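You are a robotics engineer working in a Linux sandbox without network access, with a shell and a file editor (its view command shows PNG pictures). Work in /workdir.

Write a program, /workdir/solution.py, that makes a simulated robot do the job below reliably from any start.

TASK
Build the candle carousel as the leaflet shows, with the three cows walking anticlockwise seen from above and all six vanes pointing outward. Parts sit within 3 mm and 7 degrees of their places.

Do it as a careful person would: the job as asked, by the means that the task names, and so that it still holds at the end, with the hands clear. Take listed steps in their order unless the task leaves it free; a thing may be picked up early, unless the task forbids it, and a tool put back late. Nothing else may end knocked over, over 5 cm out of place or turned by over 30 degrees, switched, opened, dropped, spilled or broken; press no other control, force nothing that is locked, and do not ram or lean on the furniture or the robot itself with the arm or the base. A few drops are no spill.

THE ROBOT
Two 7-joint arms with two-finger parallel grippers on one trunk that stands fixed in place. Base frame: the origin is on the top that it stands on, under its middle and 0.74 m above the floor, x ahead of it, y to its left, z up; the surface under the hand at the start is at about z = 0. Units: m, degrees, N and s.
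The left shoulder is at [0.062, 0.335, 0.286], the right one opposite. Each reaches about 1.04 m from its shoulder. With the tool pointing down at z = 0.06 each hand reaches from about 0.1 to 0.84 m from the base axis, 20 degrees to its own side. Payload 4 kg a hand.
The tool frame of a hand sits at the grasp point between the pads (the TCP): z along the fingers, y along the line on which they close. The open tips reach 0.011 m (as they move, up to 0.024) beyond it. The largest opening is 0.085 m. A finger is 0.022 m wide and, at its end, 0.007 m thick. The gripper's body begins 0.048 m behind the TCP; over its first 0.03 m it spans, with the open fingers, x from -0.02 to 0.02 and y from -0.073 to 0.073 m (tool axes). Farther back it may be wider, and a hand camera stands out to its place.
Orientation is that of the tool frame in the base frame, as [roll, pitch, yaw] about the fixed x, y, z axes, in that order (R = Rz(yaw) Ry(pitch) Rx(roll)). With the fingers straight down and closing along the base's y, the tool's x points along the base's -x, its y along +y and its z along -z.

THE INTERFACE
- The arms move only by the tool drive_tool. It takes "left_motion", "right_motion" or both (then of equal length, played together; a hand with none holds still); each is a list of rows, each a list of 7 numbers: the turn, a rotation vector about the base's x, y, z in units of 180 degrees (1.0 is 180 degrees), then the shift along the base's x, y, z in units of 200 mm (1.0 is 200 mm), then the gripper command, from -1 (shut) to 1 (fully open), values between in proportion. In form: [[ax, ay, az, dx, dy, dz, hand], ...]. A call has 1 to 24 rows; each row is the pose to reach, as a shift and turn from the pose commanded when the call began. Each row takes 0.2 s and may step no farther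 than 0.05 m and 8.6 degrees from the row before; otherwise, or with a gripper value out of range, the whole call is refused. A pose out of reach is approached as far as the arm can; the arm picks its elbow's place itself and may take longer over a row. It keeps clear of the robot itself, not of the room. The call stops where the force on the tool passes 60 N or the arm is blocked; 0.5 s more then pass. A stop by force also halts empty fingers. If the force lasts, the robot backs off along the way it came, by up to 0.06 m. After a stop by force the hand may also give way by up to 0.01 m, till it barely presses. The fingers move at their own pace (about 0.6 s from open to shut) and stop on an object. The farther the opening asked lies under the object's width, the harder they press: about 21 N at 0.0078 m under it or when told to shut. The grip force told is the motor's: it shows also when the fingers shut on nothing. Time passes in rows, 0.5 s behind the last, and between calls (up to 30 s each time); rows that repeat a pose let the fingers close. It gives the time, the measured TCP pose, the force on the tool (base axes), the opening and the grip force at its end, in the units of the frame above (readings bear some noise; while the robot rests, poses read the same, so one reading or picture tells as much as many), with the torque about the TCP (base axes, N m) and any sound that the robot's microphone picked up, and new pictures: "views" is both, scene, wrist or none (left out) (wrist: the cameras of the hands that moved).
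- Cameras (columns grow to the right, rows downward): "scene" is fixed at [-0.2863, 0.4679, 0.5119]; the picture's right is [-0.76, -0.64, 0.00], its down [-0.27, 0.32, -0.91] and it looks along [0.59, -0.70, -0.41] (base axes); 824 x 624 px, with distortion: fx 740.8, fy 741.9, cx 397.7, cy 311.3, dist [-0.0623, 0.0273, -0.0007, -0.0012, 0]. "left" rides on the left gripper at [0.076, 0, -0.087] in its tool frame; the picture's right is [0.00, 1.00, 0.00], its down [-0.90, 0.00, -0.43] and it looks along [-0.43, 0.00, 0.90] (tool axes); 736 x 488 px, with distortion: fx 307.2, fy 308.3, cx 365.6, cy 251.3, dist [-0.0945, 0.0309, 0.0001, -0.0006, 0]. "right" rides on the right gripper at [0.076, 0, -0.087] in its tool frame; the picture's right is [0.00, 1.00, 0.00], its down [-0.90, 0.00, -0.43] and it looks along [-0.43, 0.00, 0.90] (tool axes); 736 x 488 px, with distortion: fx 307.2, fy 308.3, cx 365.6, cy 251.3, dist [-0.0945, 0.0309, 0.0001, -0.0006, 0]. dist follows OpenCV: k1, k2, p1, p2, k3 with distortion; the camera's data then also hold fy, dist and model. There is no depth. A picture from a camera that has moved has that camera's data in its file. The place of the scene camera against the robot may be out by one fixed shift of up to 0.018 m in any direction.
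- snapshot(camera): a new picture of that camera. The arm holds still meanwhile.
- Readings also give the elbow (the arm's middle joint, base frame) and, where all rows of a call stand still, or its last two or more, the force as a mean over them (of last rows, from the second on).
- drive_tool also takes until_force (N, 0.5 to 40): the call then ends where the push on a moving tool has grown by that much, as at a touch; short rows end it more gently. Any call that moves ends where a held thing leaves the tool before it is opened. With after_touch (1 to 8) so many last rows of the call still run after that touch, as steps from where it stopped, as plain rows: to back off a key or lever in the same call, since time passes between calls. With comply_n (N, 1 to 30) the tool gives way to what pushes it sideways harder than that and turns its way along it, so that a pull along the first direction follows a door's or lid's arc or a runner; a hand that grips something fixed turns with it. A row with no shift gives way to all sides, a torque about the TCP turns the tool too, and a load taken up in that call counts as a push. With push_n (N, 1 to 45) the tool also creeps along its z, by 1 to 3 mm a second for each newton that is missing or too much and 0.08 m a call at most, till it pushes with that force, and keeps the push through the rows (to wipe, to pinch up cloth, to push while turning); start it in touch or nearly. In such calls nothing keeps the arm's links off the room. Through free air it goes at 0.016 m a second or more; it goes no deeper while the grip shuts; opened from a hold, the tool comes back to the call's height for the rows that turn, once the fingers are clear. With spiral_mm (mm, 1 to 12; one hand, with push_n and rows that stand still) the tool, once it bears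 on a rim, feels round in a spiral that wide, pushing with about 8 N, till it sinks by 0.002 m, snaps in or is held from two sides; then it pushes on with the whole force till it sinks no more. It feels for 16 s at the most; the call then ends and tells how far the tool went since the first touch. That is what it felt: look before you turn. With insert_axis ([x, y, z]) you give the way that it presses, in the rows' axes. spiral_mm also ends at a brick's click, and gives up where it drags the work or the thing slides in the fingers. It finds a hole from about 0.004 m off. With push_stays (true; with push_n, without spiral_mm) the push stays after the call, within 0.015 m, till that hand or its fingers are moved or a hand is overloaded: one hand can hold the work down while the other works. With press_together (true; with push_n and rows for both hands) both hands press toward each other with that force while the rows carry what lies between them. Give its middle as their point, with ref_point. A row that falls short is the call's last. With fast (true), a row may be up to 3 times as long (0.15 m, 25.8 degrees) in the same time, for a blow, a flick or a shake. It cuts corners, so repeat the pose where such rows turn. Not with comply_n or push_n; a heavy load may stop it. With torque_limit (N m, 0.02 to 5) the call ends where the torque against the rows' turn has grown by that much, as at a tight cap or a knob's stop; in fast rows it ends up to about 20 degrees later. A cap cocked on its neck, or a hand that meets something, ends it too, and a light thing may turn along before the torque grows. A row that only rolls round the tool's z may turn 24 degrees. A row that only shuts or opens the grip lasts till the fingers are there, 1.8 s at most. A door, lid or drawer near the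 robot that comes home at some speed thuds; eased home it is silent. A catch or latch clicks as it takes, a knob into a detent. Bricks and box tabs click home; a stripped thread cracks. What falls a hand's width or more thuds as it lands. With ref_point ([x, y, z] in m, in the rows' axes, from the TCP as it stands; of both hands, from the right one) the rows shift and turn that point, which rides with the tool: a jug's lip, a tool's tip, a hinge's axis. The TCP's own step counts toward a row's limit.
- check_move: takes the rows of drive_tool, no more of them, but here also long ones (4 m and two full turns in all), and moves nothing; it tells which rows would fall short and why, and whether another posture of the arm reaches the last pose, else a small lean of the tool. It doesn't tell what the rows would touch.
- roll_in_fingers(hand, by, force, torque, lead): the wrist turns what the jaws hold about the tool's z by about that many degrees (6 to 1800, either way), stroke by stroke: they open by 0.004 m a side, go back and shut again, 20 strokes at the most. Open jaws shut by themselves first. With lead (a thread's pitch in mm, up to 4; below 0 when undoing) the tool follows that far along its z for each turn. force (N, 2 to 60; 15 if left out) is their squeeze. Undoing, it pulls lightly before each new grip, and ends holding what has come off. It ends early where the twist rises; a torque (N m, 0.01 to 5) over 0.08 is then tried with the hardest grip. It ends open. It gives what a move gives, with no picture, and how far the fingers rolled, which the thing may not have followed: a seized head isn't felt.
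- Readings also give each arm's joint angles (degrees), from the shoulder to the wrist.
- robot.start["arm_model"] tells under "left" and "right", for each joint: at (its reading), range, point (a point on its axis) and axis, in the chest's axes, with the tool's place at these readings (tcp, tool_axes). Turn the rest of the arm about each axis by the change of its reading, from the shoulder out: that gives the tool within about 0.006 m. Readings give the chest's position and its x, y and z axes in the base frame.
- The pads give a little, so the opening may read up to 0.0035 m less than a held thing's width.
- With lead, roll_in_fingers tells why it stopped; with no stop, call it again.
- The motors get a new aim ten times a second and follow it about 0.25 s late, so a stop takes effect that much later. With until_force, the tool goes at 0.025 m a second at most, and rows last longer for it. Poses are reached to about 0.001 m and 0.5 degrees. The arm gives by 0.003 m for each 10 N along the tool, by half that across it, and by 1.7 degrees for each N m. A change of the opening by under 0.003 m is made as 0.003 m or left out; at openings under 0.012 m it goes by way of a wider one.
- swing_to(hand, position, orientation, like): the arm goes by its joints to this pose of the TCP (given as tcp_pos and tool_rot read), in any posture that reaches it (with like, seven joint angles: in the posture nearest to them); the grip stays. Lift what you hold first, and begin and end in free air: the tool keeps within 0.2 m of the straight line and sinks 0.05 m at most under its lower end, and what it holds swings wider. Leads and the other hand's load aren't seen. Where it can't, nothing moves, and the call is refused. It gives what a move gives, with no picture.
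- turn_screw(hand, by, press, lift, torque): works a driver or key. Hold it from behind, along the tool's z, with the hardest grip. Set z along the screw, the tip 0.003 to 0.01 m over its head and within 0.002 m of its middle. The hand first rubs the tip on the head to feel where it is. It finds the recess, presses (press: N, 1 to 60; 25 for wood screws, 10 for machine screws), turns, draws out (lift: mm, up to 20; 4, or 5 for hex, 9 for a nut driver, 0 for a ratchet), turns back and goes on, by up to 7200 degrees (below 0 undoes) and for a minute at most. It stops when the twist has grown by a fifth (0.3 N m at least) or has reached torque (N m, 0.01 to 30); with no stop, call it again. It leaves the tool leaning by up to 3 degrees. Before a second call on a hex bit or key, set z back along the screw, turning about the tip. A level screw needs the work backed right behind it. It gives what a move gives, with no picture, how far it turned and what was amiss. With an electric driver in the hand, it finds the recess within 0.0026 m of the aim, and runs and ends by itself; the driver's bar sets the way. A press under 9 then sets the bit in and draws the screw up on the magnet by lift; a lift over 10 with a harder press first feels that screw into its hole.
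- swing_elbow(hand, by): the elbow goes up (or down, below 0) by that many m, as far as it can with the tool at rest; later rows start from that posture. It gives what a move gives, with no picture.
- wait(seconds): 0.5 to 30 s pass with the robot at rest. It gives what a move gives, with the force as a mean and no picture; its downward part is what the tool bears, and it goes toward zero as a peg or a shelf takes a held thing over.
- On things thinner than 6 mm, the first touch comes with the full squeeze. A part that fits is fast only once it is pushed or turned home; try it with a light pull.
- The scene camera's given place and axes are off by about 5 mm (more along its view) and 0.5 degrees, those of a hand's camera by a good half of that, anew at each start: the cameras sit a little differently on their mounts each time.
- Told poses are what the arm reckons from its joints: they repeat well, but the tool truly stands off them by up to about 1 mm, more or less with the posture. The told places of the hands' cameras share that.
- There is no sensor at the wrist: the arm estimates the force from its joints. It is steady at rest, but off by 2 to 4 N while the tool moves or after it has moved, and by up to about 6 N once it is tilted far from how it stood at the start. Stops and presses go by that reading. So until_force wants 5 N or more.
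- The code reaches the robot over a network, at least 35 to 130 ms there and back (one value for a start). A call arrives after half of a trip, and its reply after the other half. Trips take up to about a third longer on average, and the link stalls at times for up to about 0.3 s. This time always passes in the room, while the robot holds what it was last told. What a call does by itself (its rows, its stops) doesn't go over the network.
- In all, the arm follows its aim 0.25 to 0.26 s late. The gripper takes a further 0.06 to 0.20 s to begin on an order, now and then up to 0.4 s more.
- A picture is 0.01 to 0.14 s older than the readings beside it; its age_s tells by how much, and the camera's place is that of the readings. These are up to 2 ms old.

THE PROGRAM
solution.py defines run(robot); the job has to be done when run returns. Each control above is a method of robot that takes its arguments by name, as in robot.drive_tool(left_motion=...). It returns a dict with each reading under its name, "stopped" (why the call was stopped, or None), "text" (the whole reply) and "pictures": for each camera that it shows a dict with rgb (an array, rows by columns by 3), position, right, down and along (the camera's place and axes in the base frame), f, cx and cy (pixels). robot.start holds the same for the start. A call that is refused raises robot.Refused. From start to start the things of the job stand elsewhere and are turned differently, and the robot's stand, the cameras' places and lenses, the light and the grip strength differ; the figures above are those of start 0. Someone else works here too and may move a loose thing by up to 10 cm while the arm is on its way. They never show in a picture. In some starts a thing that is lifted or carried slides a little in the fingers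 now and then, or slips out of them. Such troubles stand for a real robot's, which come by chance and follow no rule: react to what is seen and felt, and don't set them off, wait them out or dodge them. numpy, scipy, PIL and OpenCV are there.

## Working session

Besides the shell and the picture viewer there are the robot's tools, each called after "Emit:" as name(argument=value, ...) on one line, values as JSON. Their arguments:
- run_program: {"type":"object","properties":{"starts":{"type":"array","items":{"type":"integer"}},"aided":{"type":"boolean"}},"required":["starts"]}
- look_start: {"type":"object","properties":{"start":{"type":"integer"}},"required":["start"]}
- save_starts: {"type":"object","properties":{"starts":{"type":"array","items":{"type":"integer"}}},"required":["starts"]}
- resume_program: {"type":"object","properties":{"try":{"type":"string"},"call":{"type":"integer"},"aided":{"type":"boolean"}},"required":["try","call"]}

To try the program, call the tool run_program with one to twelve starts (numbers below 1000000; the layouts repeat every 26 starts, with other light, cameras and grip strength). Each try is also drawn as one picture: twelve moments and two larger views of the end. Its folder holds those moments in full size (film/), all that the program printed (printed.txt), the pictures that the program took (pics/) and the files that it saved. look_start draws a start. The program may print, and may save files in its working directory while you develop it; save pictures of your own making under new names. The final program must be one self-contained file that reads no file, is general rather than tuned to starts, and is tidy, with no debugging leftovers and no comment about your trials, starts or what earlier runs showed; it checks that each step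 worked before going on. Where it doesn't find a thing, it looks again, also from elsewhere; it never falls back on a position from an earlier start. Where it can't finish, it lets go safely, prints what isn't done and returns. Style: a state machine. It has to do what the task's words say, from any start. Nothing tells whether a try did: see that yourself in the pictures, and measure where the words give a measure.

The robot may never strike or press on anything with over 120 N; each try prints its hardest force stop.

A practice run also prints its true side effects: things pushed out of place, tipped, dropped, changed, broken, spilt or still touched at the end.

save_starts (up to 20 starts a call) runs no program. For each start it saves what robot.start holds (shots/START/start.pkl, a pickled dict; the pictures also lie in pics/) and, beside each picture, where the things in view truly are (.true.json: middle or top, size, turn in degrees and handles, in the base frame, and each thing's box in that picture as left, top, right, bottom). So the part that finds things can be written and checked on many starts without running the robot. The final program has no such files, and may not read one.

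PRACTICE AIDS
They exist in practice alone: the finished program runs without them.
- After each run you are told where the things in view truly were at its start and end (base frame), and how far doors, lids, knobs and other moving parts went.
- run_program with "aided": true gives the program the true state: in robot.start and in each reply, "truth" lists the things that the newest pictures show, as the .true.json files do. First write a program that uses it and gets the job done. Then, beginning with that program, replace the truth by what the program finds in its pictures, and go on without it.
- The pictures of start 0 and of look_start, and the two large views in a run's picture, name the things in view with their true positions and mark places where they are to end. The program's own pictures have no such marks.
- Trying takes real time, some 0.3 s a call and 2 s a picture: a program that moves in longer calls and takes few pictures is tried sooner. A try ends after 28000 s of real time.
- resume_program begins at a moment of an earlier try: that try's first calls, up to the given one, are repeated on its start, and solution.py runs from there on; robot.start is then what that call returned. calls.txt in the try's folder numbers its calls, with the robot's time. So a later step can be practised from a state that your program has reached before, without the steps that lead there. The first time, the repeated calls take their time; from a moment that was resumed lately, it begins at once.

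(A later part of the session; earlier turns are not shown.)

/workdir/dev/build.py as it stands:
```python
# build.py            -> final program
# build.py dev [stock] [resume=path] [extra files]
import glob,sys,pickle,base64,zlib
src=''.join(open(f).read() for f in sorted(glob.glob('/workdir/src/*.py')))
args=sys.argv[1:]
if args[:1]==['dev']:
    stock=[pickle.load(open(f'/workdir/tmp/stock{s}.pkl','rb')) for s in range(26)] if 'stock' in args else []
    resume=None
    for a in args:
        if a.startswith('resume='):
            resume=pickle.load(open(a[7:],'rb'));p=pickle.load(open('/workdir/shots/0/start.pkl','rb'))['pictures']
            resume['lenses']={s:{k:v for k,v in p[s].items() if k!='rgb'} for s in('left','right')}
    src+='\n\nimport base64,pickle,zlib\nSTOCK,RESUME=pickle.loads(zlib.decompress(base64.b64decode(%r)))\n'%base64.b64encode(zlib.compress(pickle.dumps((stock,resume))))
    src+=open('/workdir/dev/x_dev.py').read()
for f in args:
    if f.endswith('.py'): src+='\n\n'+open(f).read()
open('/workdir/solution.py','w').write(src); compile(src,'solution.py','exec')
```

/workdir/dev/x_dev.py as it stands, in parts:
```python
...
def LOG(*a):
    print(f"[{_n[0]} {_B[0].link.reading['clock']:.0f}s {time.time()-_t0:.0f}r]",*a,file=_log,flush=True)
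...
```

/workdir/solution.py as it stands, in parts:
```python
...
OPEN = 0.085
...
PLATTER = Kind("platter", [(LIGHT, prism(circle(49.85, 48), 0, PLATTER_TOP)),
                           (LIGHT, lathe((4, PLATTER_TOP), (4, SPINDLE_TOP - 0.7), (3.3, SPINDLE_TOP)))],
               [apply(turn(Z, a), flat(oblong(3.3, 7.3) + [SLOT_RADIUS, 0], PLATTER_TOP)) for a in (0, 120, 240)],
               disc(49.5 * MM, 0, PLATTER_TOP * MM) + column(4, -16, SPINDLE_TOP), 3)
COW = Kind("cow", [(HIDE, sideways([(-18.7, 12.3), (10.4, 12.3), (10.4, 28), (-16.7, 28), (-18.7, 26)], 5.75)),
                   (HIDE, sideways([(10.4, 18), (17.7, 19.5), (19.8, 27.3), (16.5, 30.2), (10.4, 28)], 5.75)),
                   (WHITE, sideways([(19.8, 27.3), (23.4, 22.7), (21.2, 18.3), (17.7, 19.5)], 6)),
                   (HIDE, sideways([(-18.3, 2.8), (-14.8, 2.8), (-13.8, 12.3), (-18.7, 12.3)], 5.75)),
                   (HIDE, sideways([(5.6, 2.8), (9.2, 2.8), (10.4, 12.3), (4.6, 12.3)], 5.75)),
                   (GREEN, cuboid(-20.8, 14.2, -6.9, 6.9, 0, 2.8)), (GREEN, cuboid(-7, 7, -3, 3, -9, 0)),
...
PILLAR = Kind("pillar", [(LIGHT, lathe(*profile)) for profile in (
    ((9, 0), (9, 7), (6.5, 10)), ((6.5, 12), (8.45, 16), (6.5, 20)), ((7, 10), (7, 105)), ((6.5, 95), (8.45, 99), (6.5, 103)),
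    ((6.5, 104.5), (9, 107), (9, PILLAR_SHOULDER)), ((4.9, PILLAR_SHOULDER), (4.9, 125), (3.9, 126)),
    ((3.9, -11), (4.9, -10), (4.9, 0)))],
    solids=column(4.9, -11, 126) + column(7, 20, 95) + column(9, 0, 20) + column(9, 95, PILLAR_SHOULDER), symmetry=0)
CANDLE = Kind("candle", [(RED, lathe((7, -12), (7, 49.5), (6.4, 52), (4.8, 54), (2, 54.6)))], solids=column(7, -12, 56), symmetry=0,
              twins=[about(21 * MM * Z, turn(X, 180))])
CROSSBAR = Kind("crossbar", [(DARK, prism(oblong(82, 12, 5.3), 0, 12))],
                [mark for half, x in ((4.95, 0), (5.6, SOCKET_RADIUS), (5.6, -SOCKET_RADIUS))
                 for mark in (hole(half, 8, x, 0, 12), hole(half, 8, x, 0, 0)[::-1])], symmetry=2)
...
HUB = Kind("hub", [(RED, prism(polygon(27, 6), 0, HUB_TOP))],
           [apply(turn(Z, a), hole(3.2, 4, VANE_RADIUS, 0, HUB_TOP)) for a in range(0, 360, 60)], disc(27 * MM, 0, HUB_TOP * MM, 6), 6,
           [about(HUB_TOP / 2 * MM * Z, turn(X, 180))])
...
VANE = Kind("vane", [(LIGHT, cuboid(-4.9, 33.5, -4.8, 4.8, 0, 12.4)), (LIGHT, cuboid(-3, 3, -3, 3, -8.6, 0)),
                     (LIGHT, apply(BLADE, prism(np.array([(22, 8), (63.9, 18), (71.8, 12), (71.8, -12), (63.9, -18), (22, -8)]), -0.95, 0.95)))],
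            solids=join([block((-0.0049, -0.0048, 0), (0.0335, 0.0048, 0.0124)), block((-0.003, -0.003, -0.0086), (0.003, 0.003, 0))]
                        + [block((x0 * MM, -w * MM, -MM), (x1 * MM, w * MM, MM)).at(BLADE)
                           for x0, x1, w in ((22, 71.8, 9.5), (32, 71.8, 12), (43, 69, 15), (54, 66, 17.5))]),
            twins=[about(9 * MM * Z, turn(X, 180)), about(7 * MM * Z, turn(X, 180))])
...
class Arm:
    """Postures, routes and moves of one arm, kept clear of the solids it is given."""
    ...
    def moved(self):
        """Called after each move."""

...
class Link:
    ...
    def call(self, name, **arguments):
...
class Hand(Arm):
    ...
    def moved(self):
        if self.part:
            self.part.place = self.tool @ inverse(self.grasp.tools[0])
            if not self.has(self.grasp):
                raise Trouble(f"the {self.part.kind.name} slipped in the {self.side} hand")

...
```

View /workdir/tmp/ends.png

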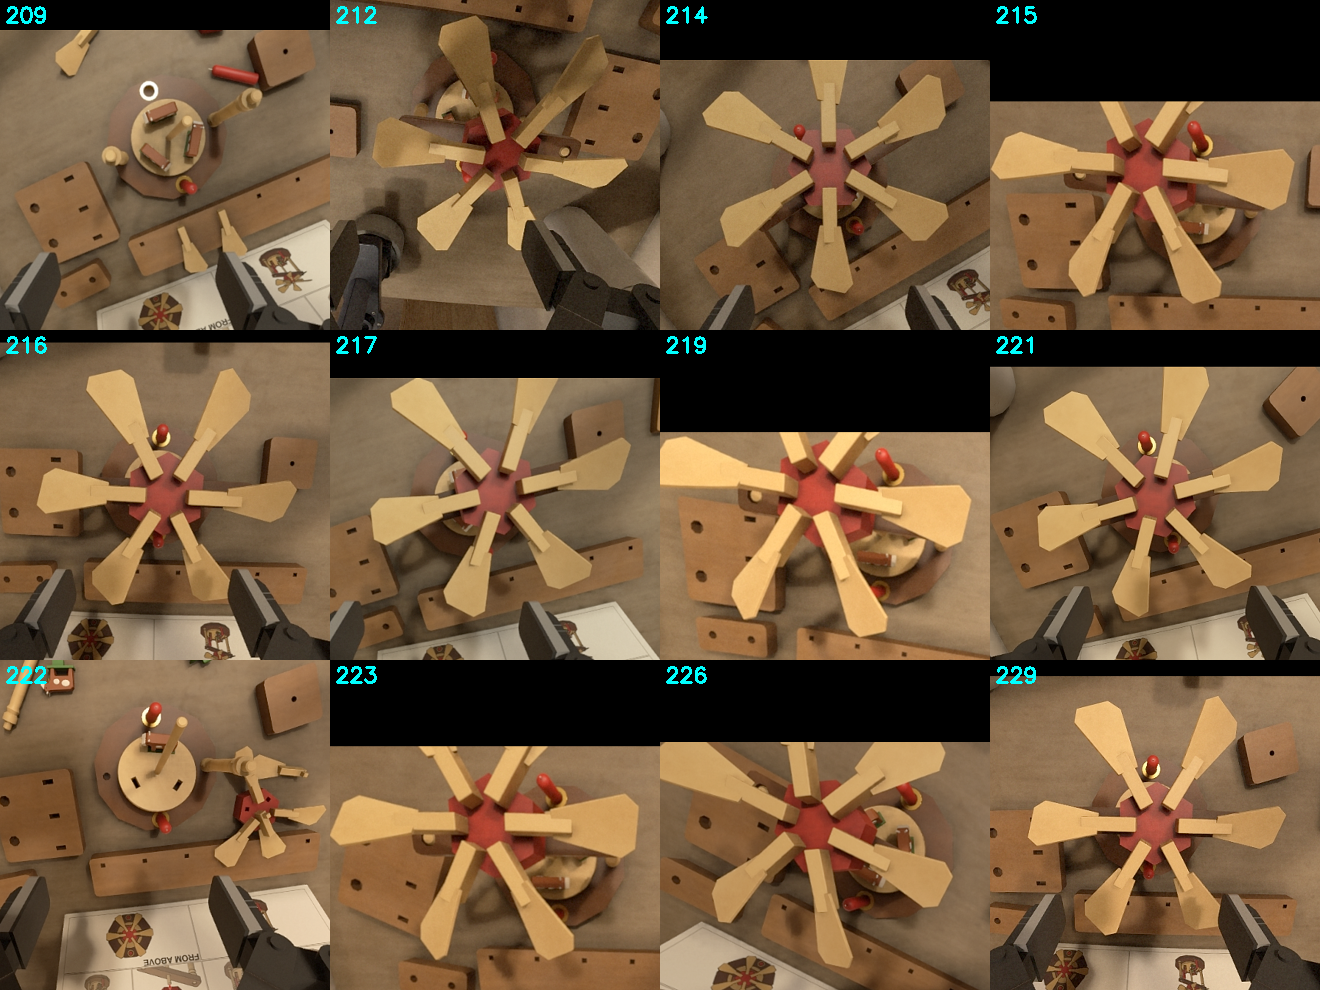

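```bash
cd /workdir && cat > tmp/x_drop.py <<'EOF'
# practice only: lets held parts fall, to exercise the recovery
DEV_TROUBLES=40;STEPLOG=False
_drops=None;_rng=None
_swing=Arm.swing
def swing(self,q):
    global _drops,_rng
    if _drops is None:
        _rng=np.random.default_rng(int(abs(self.link.robot.start['left_tcp_pos'][0])*1e4)+int(abs(self.link.robot.start['right_tcp_pos'][1])*1e4)*10000)
        kinds=[PLATTER,COW,PILLAR,CANDLE,CROSSBAR,HUB,VANE];w=np.array([3,4,6,6,4,4,8.])
        _drops=[kinds[i] for i in _rng.choice(7,3,replace=False,p=w/w.sum())]
        LOG('DROPS',[k.name for k in _drops])
    _swing(self,q)
    if self.part and not self.other.part and self.part.kind in _drops and _rng.random()<0.4:
        _drops.remove(self.part.kind)
        LOG('DROP',self.part.kind.name,self.side,self.part.middle*1e3)
        g=2*min(self.width+0.015,OPEN)/OPEN-1
        self.link.call('drive_tool',**{self.side+'_motion':[[0]*6+[g]]*4})
        self.link.call('drive_tool',**{self.side+'_motion':[[0]*6+[-1]]*2})
        self.moved()
Arm.swing=swing
EOF
python3 dev/build.py dev tmp/x_drop.py && tail -30 solution.py && df -h /workdir | tail -1 && du -sh runs
```

```text
    else:
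        b=_B[0]=Builder(robot);key=np.r_[robot.start['left_tcp_pos'],robot.start['right_tcp_pos']]
        d=min(STOCK,key=lambda d:norm(d['key']-key),default=None)
        if d and norm(d['key']-key)<.002: restore(b,d);state=b.choose
        else: state=b.survey
    for k in DEV_SKIP(robot): [st.clear() for st in STEPS if st and st[0].kind.name==k]
    global MOST_TROUBLES;MOST_TROUBLES=globals().get('DEV_TROUBLES',6)
    b.run(state);LOG('END',len(b.scene.built));print('built',len(b.scene.built),'troubles',b.troubles,'calls',_n[0],f'real {time.time()-_t0:.0f}','MB',__import__('resource').getrusage(0).ru_maxrss//1000)


# practice only: lets held parts fall, to exercise the recovery
DEV_TROUBLES=40;STEPLOG=False
_drops=None;_rng=None
_swing=Arm.swing
def swing(self,q):
    global _drops,_rng
    if _drops is None:
        _rng=np.random.default_rng(int(abs(self.link.robot.start['left_tcp_pos'][0])*1e4)+int(abs(self.link.robot.start['right_tcp_pos'][1])*1e4)*10000)
        kinds=[PLATTER,COW,PILLAR,CANDLE,CROSSBAR,HUB,VANE];w=np.array([3,4,6,6,4,4,8.])
        _drops=[kinds[i] for i in _rng.choice(7,3,replace=False,p=w/w.sum())]
        LOG('DROPS',[k.name for k in _drops])
    _swing(self,q)
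    if self.part and not self.other.part and self.part.kind in _drops and _rng.random()<0.4:
        _drops.remove(self.part.kind)
        LOG('DROP',self.part.kind.name,self.side,self.part.middle*1e3)
        g=2*min(self.width+0.015,OPEN)/OPEN-1
        self.link.call('drive_tool',**{self.side+'_motion':[[0]*6+[g]]*4})
        self.link.call('drive_tool',**{self.side+'_motion':[[0]*6+[-1]]*2})
        self.moved()
Arm.swing=swing
/dev/vda        252G   38G   44G  46% /
36G	runs
```

Emit:
run_program(starts=[234,235,236,237,239,244,246,248,251,253,254,259])

```text
start 234: the program ran to its end; ended at 2434 s after 1131 calls; force stops 0; side effects: mill candle on the floor; picture: runs/027_start234/film.png
truly, at the start (base frame, m): carousel base middle [0.292, -0.096, 0.009], turned -92.0 degrees; carousel platter middle [0.295, 0.171, 0.084], turned -106.0 degrees; wooden cow middle [0.391, -0.397, 0.02], turned 27.0 degrees; wooden cow middle [0.168, -0.295, 0.016], turned -176.0 degrees; wooden cow middle [0.353, 0.017, 0.007], turned -49.0 degrees; carousel pillar middle [0.41, -0.244, 0.082], turned -90.0 degrees; carousel candle middle [0.233, -0.302, 0.045], turned -90.0 degrees; carousel pillar middle [0.41, -0.3, 0.082], turned -90.0 degrees; carousel candle middle [0.293, -0.302, 0.045], turned -90.0 degrees; carousel crossbar middle [0.338, 0.145, 0.006], turned -80.0 degrees; carousel hub middle [0.106, -0.078, 0.013], turned -100.0 degrees; carousel vane middle [0.444, 0.142, 0.029], turned 0.0 degrees; carousel vane middle [0.426, 0.218, 0.01], turned -169.0 degrees; carousel vane middle [0.439, -0.034, 0.029], turned -169.0 degrees; carousel vane middle [0.183, -0.119, 0.01], turned 76.0 degrees; carousel vane middle [0.443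, -0.11, 0.029], turned 0.0 degrees
truly, at the end (base frame, m): carousel base middle [0.292, -0.096, 0.009], turned -92.0 degrees; carousel platter middle [0.292, -0.096, 0.087], turned -152.0 degrees; wooden cow middle [0.323, -0.096, 0.044], turned 88.0 degrees; wooden cow middle [0.277, -0.123, 0.044], turned -32.0 degrees; wooden cow middle [0.277, -0.07, 0.044], turned -152.0 degrees; carousel pillar middle [0.289, -0.165, 0.076], turned -91.0 degrees; carousel candle middle [0.361, -0.099, 0.039], turned -62.0 degrees; carousel pillar middle [0.295, -0.028, 0.076], turned 57.0 degrees; carousel crossbar middle [0.338, 0.145, 0.006], turned -80.0 degrees; carousel hub middle [0.106, -0.078, 0.013], turned -100.0 degrees; carousel vane middle [0.444, 0.142, 0.029], turned 0.0 degrees; carousel vane middle [0.426, 0.218, 0.01], turned -169.0 degrees; carousel vane middle [0.439, -0.034, 0.029], turned -169.0 degrees; carousel vane middle [0.183, -0.119, 0.01], turned 76.0 degrees; carousel vane middle [0.443, -0.11, 0.029], turned 0.0 degrees; carousel vane middle [0.443, -0.173, 0.029], turned 0.0 degrees
Setback: the cow slipped in the right hand.
Setback: the candle slipped in the left hand.
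Setback: no candle was found.
Setback: no candle was found.
Setback: no candle was found.
Setback: no candle was found.
Setback: no candle was found.
Setback: no candle was found.
Setback: no candle was found.
Setback: no candle was found.
Setback: no candle was found.
Not built in: 1 x candle, 1 x crossbar, 1 x hub, 6 x vane
built 7 troubles 11 calls 1130 real 2957 MB 302

start 235: the program ran to its end; ended at 2685 s after 1545 calls; force stops 0; side effects: none; picture: runs/027_start235/film.png
truly, at the start (base frame, m): carousel base middle [0.282, -0.08, 0.009], turned -90.0 degrees; carousel platter middle [0.32, 0.11, 0.077], turned -58.0 degrees; wooden cow middle [0.338, -0.182, 0.016], turned 161.0 degrees; wooden cow middle [0.211, -0.211, 0.02], turned -163.0 degrees; wooden cow middle [0.36, -0.401, 0.02], turned 25.0 degrees; carousel pillar middle [0.436, -0.27, 0.082], turned -85.0 degrees; carousel candle middle [0.297, -0.298, 0.045], turned -90.0 degrees; carousel pillar middle [0.442, -0.326, 0.082], turned -85.0 degrees; carousel candle middle [0.357, -0.298, 0.045], turned -90.0 degrees; carousel crossbar middle [0.439, 0.231, 0.006], turned 32.0 degrees; carousel hub middle [0.146, 0.043, 0.013], turned -74.0 degrees; carousel vane middle [0.476, 0.22, 0.017], turned -43.0 degrees; carousel vane middle [0.377, -0.036, 0.007], turned 88.0 degrees; carousel vane middle [0.16, 0.182, 0.01], turned 87.0 degrees; carousel vane middle [0.443, -0.047, 0.029], turned 0.0 degrees; carousel vane middle [0.443, -0.11, 0.029], turned 0.0 degrees
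truly, at the end (base frame, m): carousel base middle [0.282, -0.08, 0.009], turned -90.0 degrees; carousel platter middle [0.282, -0.08, 0.087], turned -90.0 degrees; wooden cow middle [0.297, -0.053, 0.044], turned 150.0 degrees; wooden cow middle [0.251, -0.081, 0.044], turned -90.0 degrees; wooden cow middle [0.298, -0.106, 0.044], turned 30.0 degrees; carousel pillar middle [0.282, -0.011, 0.076], turned 31.0 degrees; carousel candle middle [0.351, -0.08, 0.039], turned -14.0 degrees; carousel pillar middle [0.282, -0.149, 0.076], turned -21.0 degrees; carousel candle middle [0.214, -0.08, 0.039], turned -143.0 degrees; carousel crossbar middle [0.283, -0.08, 0.139], turned -90.0 degrees; carousel hub middle [0.282, -0.08, 0.167], turned -91.0 degrees; carousel vane middle [0.283, -0.027, 0.183], turned 89.0 degrees; carousel vane middle [0.281, -0.133, 0.183], turned -91.0 degrees; carousel vane middle [0.236, -0.106, 0.183], turned -151.0 degrees; carousel vane middle [0.327, -0.108, 0.183], turned -31.0 degrees; carousel vane middle [0.237, -0.053, 0.183], turned 149.0 degrees
Setback: the cow slipped in the left hand.
Setback: the candle slipped in the right hand.
Setback: the left hand met something.
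Setback: the vane slipped in the left hand.
Setback: the hub slipped in the right hand.
The carousel is built.
built 16 troubles 5 calls 1544 real 3992 MB 304

start 236: the program ran to its end; ended at 3747 s after 2034 calls; force stops 0; side effects: none; picture: runs/027_start236/film.png
truly, at the start (base frame, m): carousel base middle [0.298, -0.084, 0.009], turned -90.0 degrees; carousel platter middle [0.32, 0.219, 0.079], turned -78.0 degrees; wooden cow middle [0.112, -0.01, 0.02], turned -64.0 degrees; wooden cow middle [0.246, -0.184, 0.02], turned 108.0 degrees; wooden cow middle [0.139, -0.078, 0.02], turned 38.0 degrees; carousel pillar middle [0.412, -0.253, 0.082], turned -77.0 degrees; carousel candle middle [0.274, -0.343, 0.045], turned -91.0 degrees; carousel pillar middle [0.425, -0.308, 0.082], turned -77.0 degrees; carousel candle middle [0.334, -0.344, 0.045], turned -91.0 degrees; carousel crossbar middle [0.331, 0.111, 0.006], turned -91.0 degrees; carousel hub middle [0.177, 0.02, 0.013], turned -90.0 degrees; carousel vane middle [0.137, 0.09, 0.01], turned -49.0 degrees; carousel vane middle [0.42, 0.06, 0.029], turned -22.0 degrees; carousel vane middle [0.472, 0.202, 0.01], turned -84.0 degrees; carousel vane middle [0.187, -0.076, 0.009], turned -95.0 degrees; carousel vane middle [0.113, -0.137, 0.01], turned 144.0 degrees
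truly, at the end (base frame, m): carousel base middle [0.299, -0.084, 0.009], turned -89.0 degrees; carousel platter middle [0.299, -0.084, 0.087], turned 31.0 degrees; wooden cow middle [0.313, -0.057, 0.044], turned 151.0 degrees; wooden cow middle [0.268, -0.086, 0.044], turned -88.0 degrees; wooden cow middle [0.316, -0.11, 0.044], turned 31.0 degrees; carousel pillar middle [0.3, -0.153, 0.076], turned -45.0 degrees; carousel candle middle [0.23, -0.085, 0.039], turned -90.0 degrees; carousel pillar middle [0.298, -0.015, 0.076], turned 134.0 degrees; carousel candle middle [0.368, -0.083, 0.039], turned 18.0 degrees; carousel crossbar middle [0.299, -0.085, 0.139], turned -90.0 degrees; carousel hub middle [0.299, -0.084, 0.167], turned -90.0 degrees; carousel vane middle [0.299, -0.031, 0.183], turned 90.0 degrees; carousel vane middle [0.345, -0.111, 0.183], turned -30.0 degrees; carousel vane middle [0.299, -0.137, 0.183], turned -90.0 degrees; carousel vane middle [0.253, -0.058, 0.183], turned 150.0 degrees; carousel vane middle [0.253, -0.111, 0.183], turned -150.0 degrees
Setback: the vane slipped in the left hand.
Setback: the cow slipped in the left hand.
Setback: the cow slipped in the left hand.
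Setback: the cow slipped in the left hand.
Setback: the left hand shut to 0 mm instead of 42.
Setback: the cow slipped in the right hand.
Setback: the cow slipped in the right hand.
Setback: the left hand met something.
Setback: the cow has shifted in the fingers.
Setback: there is no room for the cow.
Setback: there is no room for the cow.
Setback: there is no room for the cow.
Setback: the cow slipped in the left hand.
Setback: the right arm did not get where it was sent.
The carousel is built.
built 16 troubles 14 calls 2029 real 4958 MB 326

start 237: the program ran to its end; ended at 3840 s after 2246 calls; force stops 0; side effects: none; picture: runs/027_start237/film.png
truly, at the start (base frame, m): carousel base middle [0.282, -0.18, 0.009], turned -90.0 degrees; carousel platter middle [0.309, 0.099, 0.081], turned -80.0 degrees; wooden cow middle [0.149, -0.29, 0.02], turned 122.0 degrees; wooden cow middle [0.224, -0.444, 0.02], turned -13.0 degrees; wooden cow middle [0.17, -0.18, 0.02], turned 48.0 degrees; carousel pillar middle [0.438, -0.389, 0.082], turned -90.0 degrees; carousel candle middle [0.297, -0.398, 0.045], turned -90.0 degrees; carousel pillar middle [0.438, -0.445, 0.082], turned -90.0 degrees; carousel candle middle [0.357, -0.398, 0.045], turned -90.0 degrees; carousel crossbar middle [0.335, 0.02, 0.006], turned -88.0 degrees; carousel hub middle [0.082, -0.139, 0.013], turned -36.0 degrees; carousel vane middle [0.416, -0.01, 0.029], turned -15.0 degrees; carousel vane middle [0.442, 0.093, 0.01], turned -21.0 degrees; carousel vane middle [0.289, -0.087, 0.014], turned -98.0 degrees; carousel vane middle [0.451, -0.122, 0.029], turned 118.0 degrees; carousel vane middle [0.345, -0.456, 0.01], turned 180.0 degrees
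truly, at the end (base frame, m): carousel base middle [0.281, -0.179, 0.009], turned -90.0 degrees; carousel platter middle [0.282, -0.178, 0.087], turned -143.0 degrees; wooden cow middle [0.312, -0.174, 0.044], turned 97.0 degrees; wooden cow middle [0.339, 0.055, 0.007], turned -93.0 degrees; wooden cow middle [0.27, -0.207, 0.044], turned -23.0 degrees; carousel pillar middle [0.281, -0.247, 0.076], turned 38.0 degrees; carousel candle middle [0.212, -0.179, 0.039], turned -60.0 degrees; carousel pillar middle [0.281, -0.109, 0.076], turned 148.0 degrees; carousel candle middle [0.351, -0.179, 0.039], turned -90.0 degrees; carousel crossbar middle [0.281, -0.178, 0.139], turned 90.0 degrees; carousel hub middle [0.076, -0.158, 0.013], turned -54.0 degrees; carousel vane middle [0.417, -0.01, 0.029], turned -15.0 degrees; carousel vane middle [0.442, 0.093, 0.01], turned -21.0 degrees; carousel vane middle [0.109, -0.022, 0.009], turned -103.0 degrees; carousel vane middle [0.451, -0.122, 0.029], turned 118.0 degrees; carousel vane middle [0.345, -0.456, 0.01], turned 180.0 degrees
Setback: the vane slipped in the left hand.
Setback: the pillar slipped in the right hand.
Setback: the hub slipped in the left hand.
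Setback: the cow is not where it was expected.
Setback: the cow is not where it was expected.
Setback: no cow was found.
Setback: the cow is not where it was expected.
Setback: no cow was found.
Setback: the cow is not where it was expected.
Not built in: 1 x cow, 1 x hub, 6 x vane
built 8 troubles 9 calls 2246 real 5003 MB 294

start 239: the program ran to its end; ended at 2048 s after 1254 calls; force stops 0; side effects: none; picture: runs/027_start239/film.png
truly, at the start (base frame, m): carousel base middle [0.282, -0.08, 0.009], turned -90.0 degrees; carousel platter middle [0.117, 0.162, 0.077], turned -116.0 degrees; wooden cow middle [0.229, -0.302, 0.02], turned -143.0 degrees; wooden cow middle [0.473, -0.385, 0.02], turned -128.0 degrees; wooden cow middle [0.194, -0.121, 0.02], turned 118.0 degrees; carousel pillar middle [0.434, -0.251, 0.082], turned -88.0 degrees; carousel candle middle [0.297, -0.298, 0.045], turned -90.0 degrees; carousel pillar middle [0.436, -0.306, 0.082], turned -88.0 degrees; carousel candle middle [0.357, -0.298, 0.045], turned -90.0 degrees; carousel crossbar middle [0.337, 0.163, 0.006], turned -102.0 degrees; carousel hub middle [0.095, -0.025, 0.013], turned 174.0 degrees; carousel vane middle [0.462, 0.2, 0.01], turned -164.0 degrees; carousel vane middle [0.252, -0.034, 0.023], turned -77.0 degrees; carousel vane middle [0.444, 0.016, 0.029], turned 0.0 degrees; carousel vane middle [0.443, -0.047, 0.029], turned 0.0 degrees; carousel vane middle [0.421, -0.152, 0.029], turned 15.0 degrees
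truly, at the end (base frame, m): carousel base middle [0.282, -0.08, 0.009], turned -90.0 degrees; carousel platter middle [0.282, -0.08, 0.087], turned -29.0 degrees; wooden cow middle [0.269, -0.108, 0.044], turned -29.0 degrees; wooden cow middle [0.313, -0.079, 0.044], turned 91.0 degrees; wooden cow middle [0.265, -0.055, 0.044], turned -149.0 degrees; carousel pillar middle [0.283, -0.149, 0.076], turned -88.0 degrees; carousel candle middle [0.352, -0.08, 0.039], turned -31.0 degrees; carousel pillar middle [0.282, -0.011, 0.076], turned -118.0 degrees; carousel candle middle [0.214, -0.08, 0.039], turned -96.0 degrees; carousel crossbar middle [0.283, -0.08, 0.139], turned -90.0 degrees; carousel hub middle [0.283, -0.08, 0.167], turned -152.0 degrees; carousel vane middle [0.237, -0.053, 0.183], turned 148.0 degrees; carousel vane middle [0.281, -0.133, 0.183], turned -92.0 degrees; carousel vane middle [0.284, -0.027, 0.183], turned 88.0 degrees; carousel vane middle [0.328, -0.108, 0.183], turned -32.0 degrees; carousel vane middle [0.236, -0.105, 0.183], turned -152.0 degrees
Setback: the vane slipped in the left hand.
Setback: the platter slipped in the right hand.
Setback: the candle slipped in the left hand.
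The carousel is built.
built 16 troubles 3 calls 1253 real 3079 MB 328

start 244: the program ran to its end; ended at 2631 s after 1497 calls; force stops 0; side effects: none; picture: runs/027_start244/film.png
truly, at the start (base frame, m): carousel base middle [0.258, -0.196, 0.009], turned -88.0 degrees; carousel platter middle [0.297, -0.027, 0.088], turned 29.0 degrees; wooden cow middle [0.157, -0.249, 0.02], turned 175.0 degrees; wooden cow middle [0.449, -0.498, 0.02], turned -120.0 degrees; wooden cow middle [0.513, -0.452, 0.02], turned -147.0 degrees; carousel pillar middle [0.444, -0.363, 0.082], turned -84.0 degrees; carousel candle middle [0.297, -0.398, 0.045], turned -90.0 degrees; carousel pillar middle [0.45, -0.419, 0.082], turned -84.0 degrees; carousel candle middle [0.357, -0.398, 0.045], turned -90.0 degrees; carousel crossbar middle [0.335, 0.026, 0.006], turned -96.0 degrees; carousel hub middle [0.086, -0.075, 0.013], turned 27.0 degrees; carousel vane middle [0.478, 0.107, 0.01], turned 159.0 degrees; carousel vane middle [0.221, 0.109, 0.017], turned 139.0 degrees; carousel vane middle [0.413, -0.049, 0.029], turned -37.0 degrees; carousel vane middle [0.444, -0.146, 0.029], turned 0.0 degrees; carousel vane middle [0.334, -0.206, 0.023], turned 121.0 degrees
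truly, at the end (base frame, m): carousel base middle [0.242, -0.133, 0.009], turned -88.0 degrees; carousel platter middle [0.242, -0.133, 0.087], turned -87.0 degrees; wooden cow middle [0.26, -0.158, 0.044], turned 33.0 degrees; wooden cow middle [0.211, -0.136, 0.044], turned -86.0 degrees; wooden cow middle [0.255, -0.105, 0.044], turned 153.0 degrees; carousel pillar middle [0.244, -0.202, 0.076], turned 18.0 degrees; carousel candle middle [0.311, -0.13, 0.039], turned 62.0 degrees; carousel pillar middle [0.239, -0.064, 0.076], turned 69.0 degrees; carousel candle middle [0.173, -0.135, 0.039], turned -85.0 degrees; carousel crossbar middle [0.242, -0.133, 0.139], turned 92.0 degrees; carousel hub middle [0.242, -0.133, 0.167], turned -90.0 degrees; carousel vane middle [0.196, -0.106, 0.183], turned 150.0 degrees; carousel vane middle [0.196, -0.159, 0.183], turned -150.0 degrees; carousel vane middle [0.288, -0.159, 0.183], turned -30.0 degrees; carousel vane middle [0.242, -0.08, 0.183], turned 90.0 degrees; carousel vane middle [0.288, -0.106, 0.183], turned 30.0 degrees
Setback: the platter cannot be made out.
Setback: the platter cannot be made out.
Setback: the platter cannot be made out.
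Setback: the cow slipped in the left hand.
Setback: the pillar slipped in the right hand.
Setback: the candle slipped in the right hand.
The carousel is built.
built 16 troubles 6 calls 1494 real 3804 MB 310

start 246: the program ran to its end; ended at 4120 s after 2141 calls; force stops 0; side effects: none; picture: runs/027_start246/film.png
truly, at the start (base frame, m): carousel base middle [0.282, -0.098, 0.009], turned -94.0 degrees; carousel platter middle [0.109, 0.18, 0.076], turned 53.0 degrees; wooden cow middle [0.261, 0.046, 0.02], turned -24.0 degrees; wooden cow middle [0.264, -0.361, 0.02], turned -63.0 degrees; wooden cow middle [0.158, -0.05, 0.02], turned 80.0 degrees; carousel pillar middle [0.415, -0.246, 0.082], turned -126.0 degrees; carousel candle middle [0.227, -0.319, 0.045], turned -84.0 degrees; carousel pillar middle [0.381, -0.291, 0.082], turned -126.0 degrees; carousel candle middle [0.287, -0.314, 0.045], turned -84.0 degrees; carousel crossbar middle [0.343, 0.146, 0.006], turned -79.0 degrees; carousel hub middle [0.088, -0.126, 0.013], turned 158.0 degrees; carousel vane middle [0.354, 0.165, 0.011], turned 170.0 degrees; carousel vane middle [0.347, -0.03, 0.019], turned -106.0 degrees; carousel vane middle [0.156, 0.035, 0.01], turned 170.0 degrees; carousel vane middle [0.203, -0.149, 0.011], turned 93.0 degrees; carousel vane middle [0.321, -0.152, 0.023], turned 122.0 degrees
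truly, at the end (base frame, m): carousel base middle [0.282, -0.098, 0.009], turned -94.0 degrees; carousel platter middle [0.282, -0.098, 0.087], turned 86.0 degrees; wooden cow middle [0.266, -0.124, 0.044], turned -35.0 degrees; wooden cow middle [0.268, -0.071, 0.044], turned -154.0 degrees; wooden cow middle [0.313, -0.099, 0.044], turned 86.0 degrees; carousel pillar middle [0.278, -0.167, 0.076], turned -161.0 degrees; carousel candle middle [0.351, -0.102, 0.039], turned -58.0 degrees; carousel pillar middle [0.287, -0.029, 0.076], turned 20.0 degrees; carousel candle middle [0.215, -0.094, 0.039], turned -99.0 degrees; carousel crossbar middle [0.283, -0.098, 0.139], turned 86.0 degrees; carousel hub middle [0.282, -0.098, 0.167], turned -153.0 degrees; carousel vane middle [0.329, -0.073, 0.183], turned 27.0 degrees; carousel vane middle [0.28, -0.151, 0.183], turned -93.0 degrees; carousel vane middle [0.285, -0.045, 0.183], turned 87.0 degrees; carousel vane middle [0.235, -0.122, 0.183], turned -153.0 degrees; carousel vane middle [0.238, -0.069, 0.183], turned 147.0 degrees
Setback: the vane slipped in the left hand.
Setback: the pillar slipped in the right hand.
Setback: the candle slipped in the right hand.
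Setback: the right hand shut to 0 mm instead of 14.
Setback: the candle is not where it was expected.
Setback: the candle is not where it was expected.
Setback: the candle is not where it was expected.
Setback: no candle can be reached.
Setback: the candle is not where it was expected.
Setback: the candle is not where it was expected.
Setback: the left hand shut to 0 mm instead of 54.
The carousel is built.
built 16 troubles 11 calls 2140 real 5542 MB 326

start 248: the program ran to its end; ended at 3483 s after 1930 calls; force stops 0; side effects: none; picture: runs/027_start248/film.png
truly, at the start (base frame, m): carousel base middle [0.282, -0.08, 0.009], turned -90.0 degrees; carousel platter middle [0.127, 0.107, 0.077], turned -4.0 degrees; wooden cow middle [0.242, -0.259, 0.02], turned 50.0 degrees; wooden cow middle [0.137, -0.169, 0.02], turned -153.0 degrees; wooden cow middle [0.228, -0.206, 0.02], turned 5.0 degrees; carousel pillar middle [0.437, -0.308, 0.082], turned -84.0 degrees; carousel candle middle [0.297, -0.298, 0.045], turned -90.0 degrees; carousel pillar middle [0.443, -0.364, 0.082], turned -84.0 degrees; carousel candle middle [0.357, -0.298, 0.045], turned -90.0 degrees; carousel crossbar middle [0.321, 0.134, 0.006], turned -86.0 degrees; carousel hub middle [0.133, -0.006, 0.013], turned -80.0 degrees; carousel vane middle [0.359, 0.114, 0.011], turned -113.0 degrees; carousel vane middle [0.366, 0.023, 0.01], turned -108.0 degrees; carousel vane middle [0.449, -0.024, 0.029], turned 123.0 degrees; carousel vane middle [0.351, -0.391, 0.007], turned -109.0 degrees; carousel vane middle [0.337, 0.225, 0.007], turned 144.0 degrees
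truly, at the end (base frame, m): carousel base middle [0.282, -0.08, 0.009], turned -90.0 degrees; carousel platter middle [0.282, -0.08, 0.087], turned 30.0 degrees; wooden cow middle [0.297, -0.053, 0.044], turned 150.0 degrees; wooden cow middle [0.251, -0.081, 0.044], turned -90.0 degrees; wooden cow middle [0.299, -0.106, 0.044], turned 30.0 degrees; carousel pillar middle [0.282, -0.011, 0.076], turned -55.0 degrees; carousel candle middle [0.213, -0.08, 0.039], turned -98.0 degrees; carousel pillar middle [0.282, -0.149, 0.076], turned -56.0 degrees; carousel candle middle [0.351, -0.08, 0.039], turned -124.0 degrees; carousel crossbar middle [0.283, -0.08, 0.139], turned -90.0 degrees; carousel hub middle [0.282, -0.08, 0.167], turned -31.0 degrees; carousel vane middle [0.329, -0.054, 0.183], turned 29.0 degrees; carousel vane middle [0.236, -0.106, 0.183], turned -151.0 degrees; carousel vane middle [0.283, -0.027, 0.183], turned 89.0 degrees; carousel vane middle [0.237, -0.053, 0.183], turned 149.0 degrees; carousel vane middle [0.282, -0.133, 0.183], turned -91.0 degrees
Setback: the cow cannot be made out.
Setback: the pillar slipped in the right hand.
Setback: the vane slipped in the left hand.
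Setback: the vane cannot be made out.
Setback: the vane slipped in the left hand.
Setback: the crossbar slipped in the left hand.
Setback: the left hand met something.
Setback: the hub slipped in the left hand.
Setback: the vane slipped in the left hand.
Setback: the right arm did not get where it was sent.
The carousel is built.
built 16 troubles 10 calls 1926 real 4546 MB 311

start 251: the program ran to its end; ended at 2319 s after 1368 calls; force stops 0; side effects: none; picture: runs/027_start251/film.png
truly, at the start (base frame, m): carousel base middle [0.267, -0.094, 0.009], turned -87.0 degrees; carousel platter middle [0.186, 0.149, 0.078], turned -144.0 degrees; wooden cow middle [0.213, -0.3, 0.02], turned 25.0 degrees; wooden cow middle [0.378, -0.139, 0.022], turned 40.0 degrees; wooden cow middle [0.243, -0.212, 0.007], turned 124.0 degrees; carousel pillar middle [0.439, -0.259, 0.082], turned -98.0 degrees; carousel candle middle [0.297, -0.298, 0.045], turned -90.0 degrees; carousel pillar middle [0.431, -0.314, 0.082], turned -98.0 degrees; carousel candle middle [0.357, -0.298, 0.045], turned -90.0 degrees; carousel crossbar middle [0.357, 0.161, 0.006], turned -85.0 degrees; carousel hub middle [0.12, -0.11, 0.013], turned 60.0 degrees; carousel vane middle [0.442, 0.239, 0.01], turned 135.0 degrees; carousel vane middle [0.378, 0.21, 0.017], turned -50.0 degrees; carousel vane middle [0.26, -0.022, 0.023], turned -139.0 degrees; carousel vane middle [0.343, -0.018, 0.01], turned -85.0 degrees; carousel vane middle [0.301, -0.367, 0.01], turned 96.0 degrees
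truly, at the end (base frame, m): carousel base middle [0.267, -0.094, 0.009], turned -87.0 degrees; carousel platter middle [0.267, -0.094, 0.087], turned -87.0 degrees; wooden cow middle [0.236, -0.097, 0.044], turned -87.0 degrees; wooden cow middle [0.28, -0.066, 0.044], turned 154.0 degrees; wooden cow middle [0.285, -0.12, 0.044], turned 34.0 degrees; carousel pillar middle [0.271, -0.163, 0.076], turned 61.0 degrees; carousel candle middle [0.336, -0.091, 0.039], turned -147.0 degrees; carousel pillar middle [0.263, -0.025, 0.076], turned -34.0 degrees; carousel candle middle [0.199, -0.096, 0.039], turned 100.0 degrees; carousel crossbar middle [0.267, -0.095, 0.139], turned -87.0 degrees; carousel hub middle [0.267, -0.095, 0.167], turned 93.0 degrees; carousel vane middle [0.27, -0.147, 0.183], turned -87.0 degrees; carousel vane middle [0.311, -0.066, 0.183], turned 33.0 degrees; carousel vane middle [0.223, -0.124, 0.183], turned -147.0 degrees; carousel vane middle [0.264, -0.042, 0.183], turned 93.0 degrees; carousel vane middle [0.22, -0.071, 0.183], turned 153.0 degrees
Setback: the pillar slipped in the right hand.
Setback: the candle slipped in the left hand.
Setback: the hub slipped in the left hand.
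The carousel is built.
built 16 troubles 3 calls 1368 real 3452 MB 322

start 253: the program ran to its end; ended at 2513 s after 1521 calls; force stops 0; side effects: none; picture: runs/027_start253/film.png
truly, at the start (base frame, m): carousel base middle [0.281, -0.168, 0.009], turned -89.0 degrees; carousel platter middle [0.224, 0.048, 0.078], turned 93.0 degrees; wooden cow middle [0.151, -0.228, 0.007], turned -15.0 degrees; wooden cow middle [0.417, -0.479, 0.02], turned -4.0 degrees; wooden cow middle [0.358, -0.263, 0.007], turned 4.0 degrees; carousel pillar middle [0.429, -0.335, 0.082], turned -84.0 degrees; carousel candle middle [0.278, -0.405, 0.045], turned -82.0 degrees; carousel pillar middle [0.435, -0.391, 0.082], turned -84.0 degrees; carousel candle middle [0.338, -0.397, 0.045], turned -82.0 degrees; carousel crossbar middle [0.335, 0.032, 0.006], turned -98.0 degrees; carousel hub middle [0.081, -0.152, 0.013], turned -120.0 degrees; carousel vane middle [0.446, 0.103, 0.009], turned -9.0 degrees; carousel vane middle [0.443, -0.021, 0.029], turned 0.0 degrees; carousel vane middle [0.357, -0.079, 0.007], turned -81.0 degrees; carousel vane middle [0.443, -0.147, 0.029], turned 0.0 degrees; carousel vane middle [0.233, -0.091, 0.014], turned -135.0 degrees
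truly, at the end (base frame, m): carousel base middle [0.281, -0.168, 0.009], turned -89.0 degrees; carousel platter middle [0.281, -0.168, 0.087], turned 91.0 degrees; wooden cow middle [0.265, -0.142, 0.044], turned -149.0 degrees; wooden cow middle [0.312, -0.166, 0.044], turned 91.0 degrees; wooden cow middle [0.267, -0.196, 0.044], turned -29.0 degrees; carousel pillar middle [0.282, -0.237, 0.076], turned 158.0 degrees; carousel candle middle [0.212, -0.17, 0.039], turned -50.0 degrees; carousel pillar middle [0.279, -0.099, 0.076], turned 97.0 degrees; carousel candle middle [0.35, -0.167, 0.039], turned -52.0 degrees; carousel crossbar middle [0.281, -0.168, 0.139], turned -89.0 degrees; carousel hub middle [0.281, -0.168, 0.167], turned -147.0 degrees; carousel vane middle [0.284, -0.221, 0.183], turned -87.0 degrees; carousel vane middle [0.236, -0.197, 0.183], turned -147.0 degrees; carousel vane middle [0.234, -0.144, 0.183], turned 153.0 degrees; carousel vane middle [0.328, -0.192, 0.183], turned -27.0 degrees; carousel vane middle [0.326, -0.14, 0.183], turned 33.0 degrees
Setback: the cow slipped in the left hand.
Setback: drive_tool was refused: row 1 steps farther than a row can; nothing moved.
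Setback: the cow cannot be made out.
Setback: the left hand is not clear of the things round it.
Setback: the left hand is not clear of the things round it.
Setback: the pillar slipped in the right hand.
The carousel is built.
built 16 troubles 6 calls 1508 real 3703 MB 312

start 254: the program ran to its end; ended at 2297 s after 1280 calls; force stops 0; side effects: none; picture: runs/027_start254/film.png
truly, at the start (base frame, m): carousel base middle [0.289, -0.081, 0.009], turned -90.0 degrees; carousel platter middle [0.316, 0.163, 0.082], turned 62.0 degrees; wooden cow middle [0.364, -0.351, 0.02], turned -161.0 degrees; wooden cow middle [0.205, -0.321, 0.02], turned 140.0 degrees; wooden cow middle [0.44, -0.393, 0.02], turned -65.0 degrees; carousel pillar middle [0.433, -0.252, 0.082], turned -90.0 degrees; carousel candle middle [0.297, -0.298, 0.045], turned -90.0 degrees; carousel pillar middle [0.432, -0.308, 0.082], turned -90.0 degrees; carousel candle middle [0.357, -0.298, 0.045], turned -90.0 degrees; carousel crossbar middle [0.322, 0.11, 0.006], turned -94.0 degrees; carousel hub middle [0.096, 0.016, 0.013], turned 1.0 degrees; carousel vane middle [0.463, 0.179, 0.01], turned -18.0 degrees; carousel vane middle [0.396, -0.022, 0.019], turned -24.0 degrees; carousel vane middle [0.143, -0.07, 0.01], turned 94.0 degrees; carousel vane middle [0.122, 0.12, 0.007], turned -156.0 degrees; carousel vane middle [0.316, -0.03, 0.023], turned -94.0 degrees
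truly, at the end (base frame, m): carousel base middle [0.289, -0.081, 0.009], turned -90.0 degrees; carousel platter middle [0.29, -0.081, 0.087], turned 29.0 degrees; wooden cow middle [0.259, -0.082, 0.044], turned -90.0 degrees; wooden cow middle [0.304, -0.054, 0.044], turned 149.0 degrees; wooden cow middle [0.305, -0.108, 0.044], turned 29.0 degrees; carousel pillar middle [0.29, -0.15, 0.076], turned -90.0 degrees; carousel candle middle [0.359, -0.081, 0.039], turned -99.0 degrees; carousel candle middle [0.22, -0.081, 0.039], turned -119.0 degrees; carousel crossbar middle [0.29, -0.081, 0.139], turned -90.0 degrees; carousel hub middle [0.29, -0.081, 0.167], turned -30.0 degrees; carousel vane middle [0.335, -0.054, 0.183], turned 30.0 degrees; carousel vane middle [0.335, -0.108, 0.183], turned -30.0 degrees; carousel vane middle [0.244, -0.108, 0.183], turned -150.0 degrees; carousel vane middle [0.289, -0.028, 0.183], turned 90.0 degrees; carousel vane middle [0.29, -0.134, 0.183], turned -90.0 degrees; carousel vane middle [0.244, -0.055, 0.183], turned 150.0 degrees
Setback: the vane slipped in the left hand.
Setback: the cow slipped in the left hand.
Setback: the candle slipped in the left hand.
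Setback: the right arm did not get where it was sent.
The carousel is built.
built 16 troubles 4 calls 1278 real 3337 MB 309

start 259: the program ran to its end; ended at 2787 s after 1403 calls; force stops 0; side effects: none; picture: runs/027_start259/film.png
truly, at the start (base frame, m): carousel base middle [0.282, -0.08, 0.009], turned -90.0 degrees; carousel platter middle [0.082, 0.184, 0.076], turned 41.0 degrees; wooden cow middle [0.146, -0.195, 0.02], turned -122.0 degrees; wooden cow middle [0.204, -0.198, 0.02], turned -34.0 degrees; wooden cow middle [0.178, -0.333, 0.019], turned 44.0 degrees; carousel pillar middle [0.449, -0.278, 0.082], turned -103.0 degrees; carousel candle middle [0.282, -0.342, 0.045], turned -98.0 degrees; carousel pillar middle [0.437, -0.333, 0.082], turned -103.0 degrees; carousel candle middle [0.342, -0.35, 0.045], turned -98.0 degrees; carousel crossbar middle [0.332, 0.121, 0.006], turned -100.0 degrees; carousel hub middle [0.107, -0.032, 0.013], turned 25.0 degrees; carousel vane middle [0.417, 0.215, 0.01], turned -133.0 degrees; carousel vane middle [0.347, -0.042, 0.023], turned 160.0 degrees; carousel vane middle [0.367, 0.09, 0.007], turned 67.0 degrees; carousel vane middle [0.229, 0.024, 0.01], turned -29.0 degrees; carousel vane middle [0.208, -0.179, 0.009], turned -13.0 degrees
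truly, at the end (base frame, m): carousel base middle [0.282, -0.08, 0.009], turned -90.0 degrees; carousel platter middle [0.282, -0.08, 0.087], turned 148.0 degrees; wooden cow middle [0.251, -0.08, 0.044], turned -92.0 degrees; wooden cow middle [0.297, -0.053, 0.044], turned 148.0 degrees; wooden cow middle [0.297, -0.107, 0.044], turned 29.0 degrees; carousel pillar middle [0.283, -0.011, 0.076], turned -167.0 degrees; carousel candle middle [0.213, -0.08, 0.039], turned 53.0 degrees; carousel pillar middle [0.283, -0.149, 0.076], turned 45.0 degrees; carousel candle middle [0.351, -0.08, 0.039], turned -37.0 degrees; carousel crossbar middle [0.281, -0.08, 0.145], turned -87.0 degrees; carousel hub middle [0.368, 0.021, 0.027], turned 170.0 degrees; carousel vane middle [0.159, -0.224, 0.01], turned -42.0 degrees; carousel vane middle [0.12, -0.121, 0.007], turned 23.0 degrees; carousel vane middle [0.34, 0.197, 0.007], turned 68.0 degrees; carousel vane middle [0.261, 0.104, 0.01], turned -39.0 degrees; carousel vane middle [0.158, 0.016, 0.009], turned -60.0 degrees
Setback: the vane slipped in the left hand.
Setback: the crossbar slipped in the left hand.
Setback: the crossbar is not where it was expected.
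Setback: the hub slipped in the left hand.
Setback: no crossbar can be reached.
Setback: no crossbar can be reached.
Setback: no crossbar can be reached.
Setback: no crossbar can be reached.
Setback: no crossbar can be reached.
Setback: no crossbar can be reached.
Setback: no crossbar can be reached.
Setback: no crossbar can be reached.
Not built in: 1 x crossbar, 1 x hub, 6 x vane
built 8 troubles 12 calls 1403 real 3521 MB 308
```

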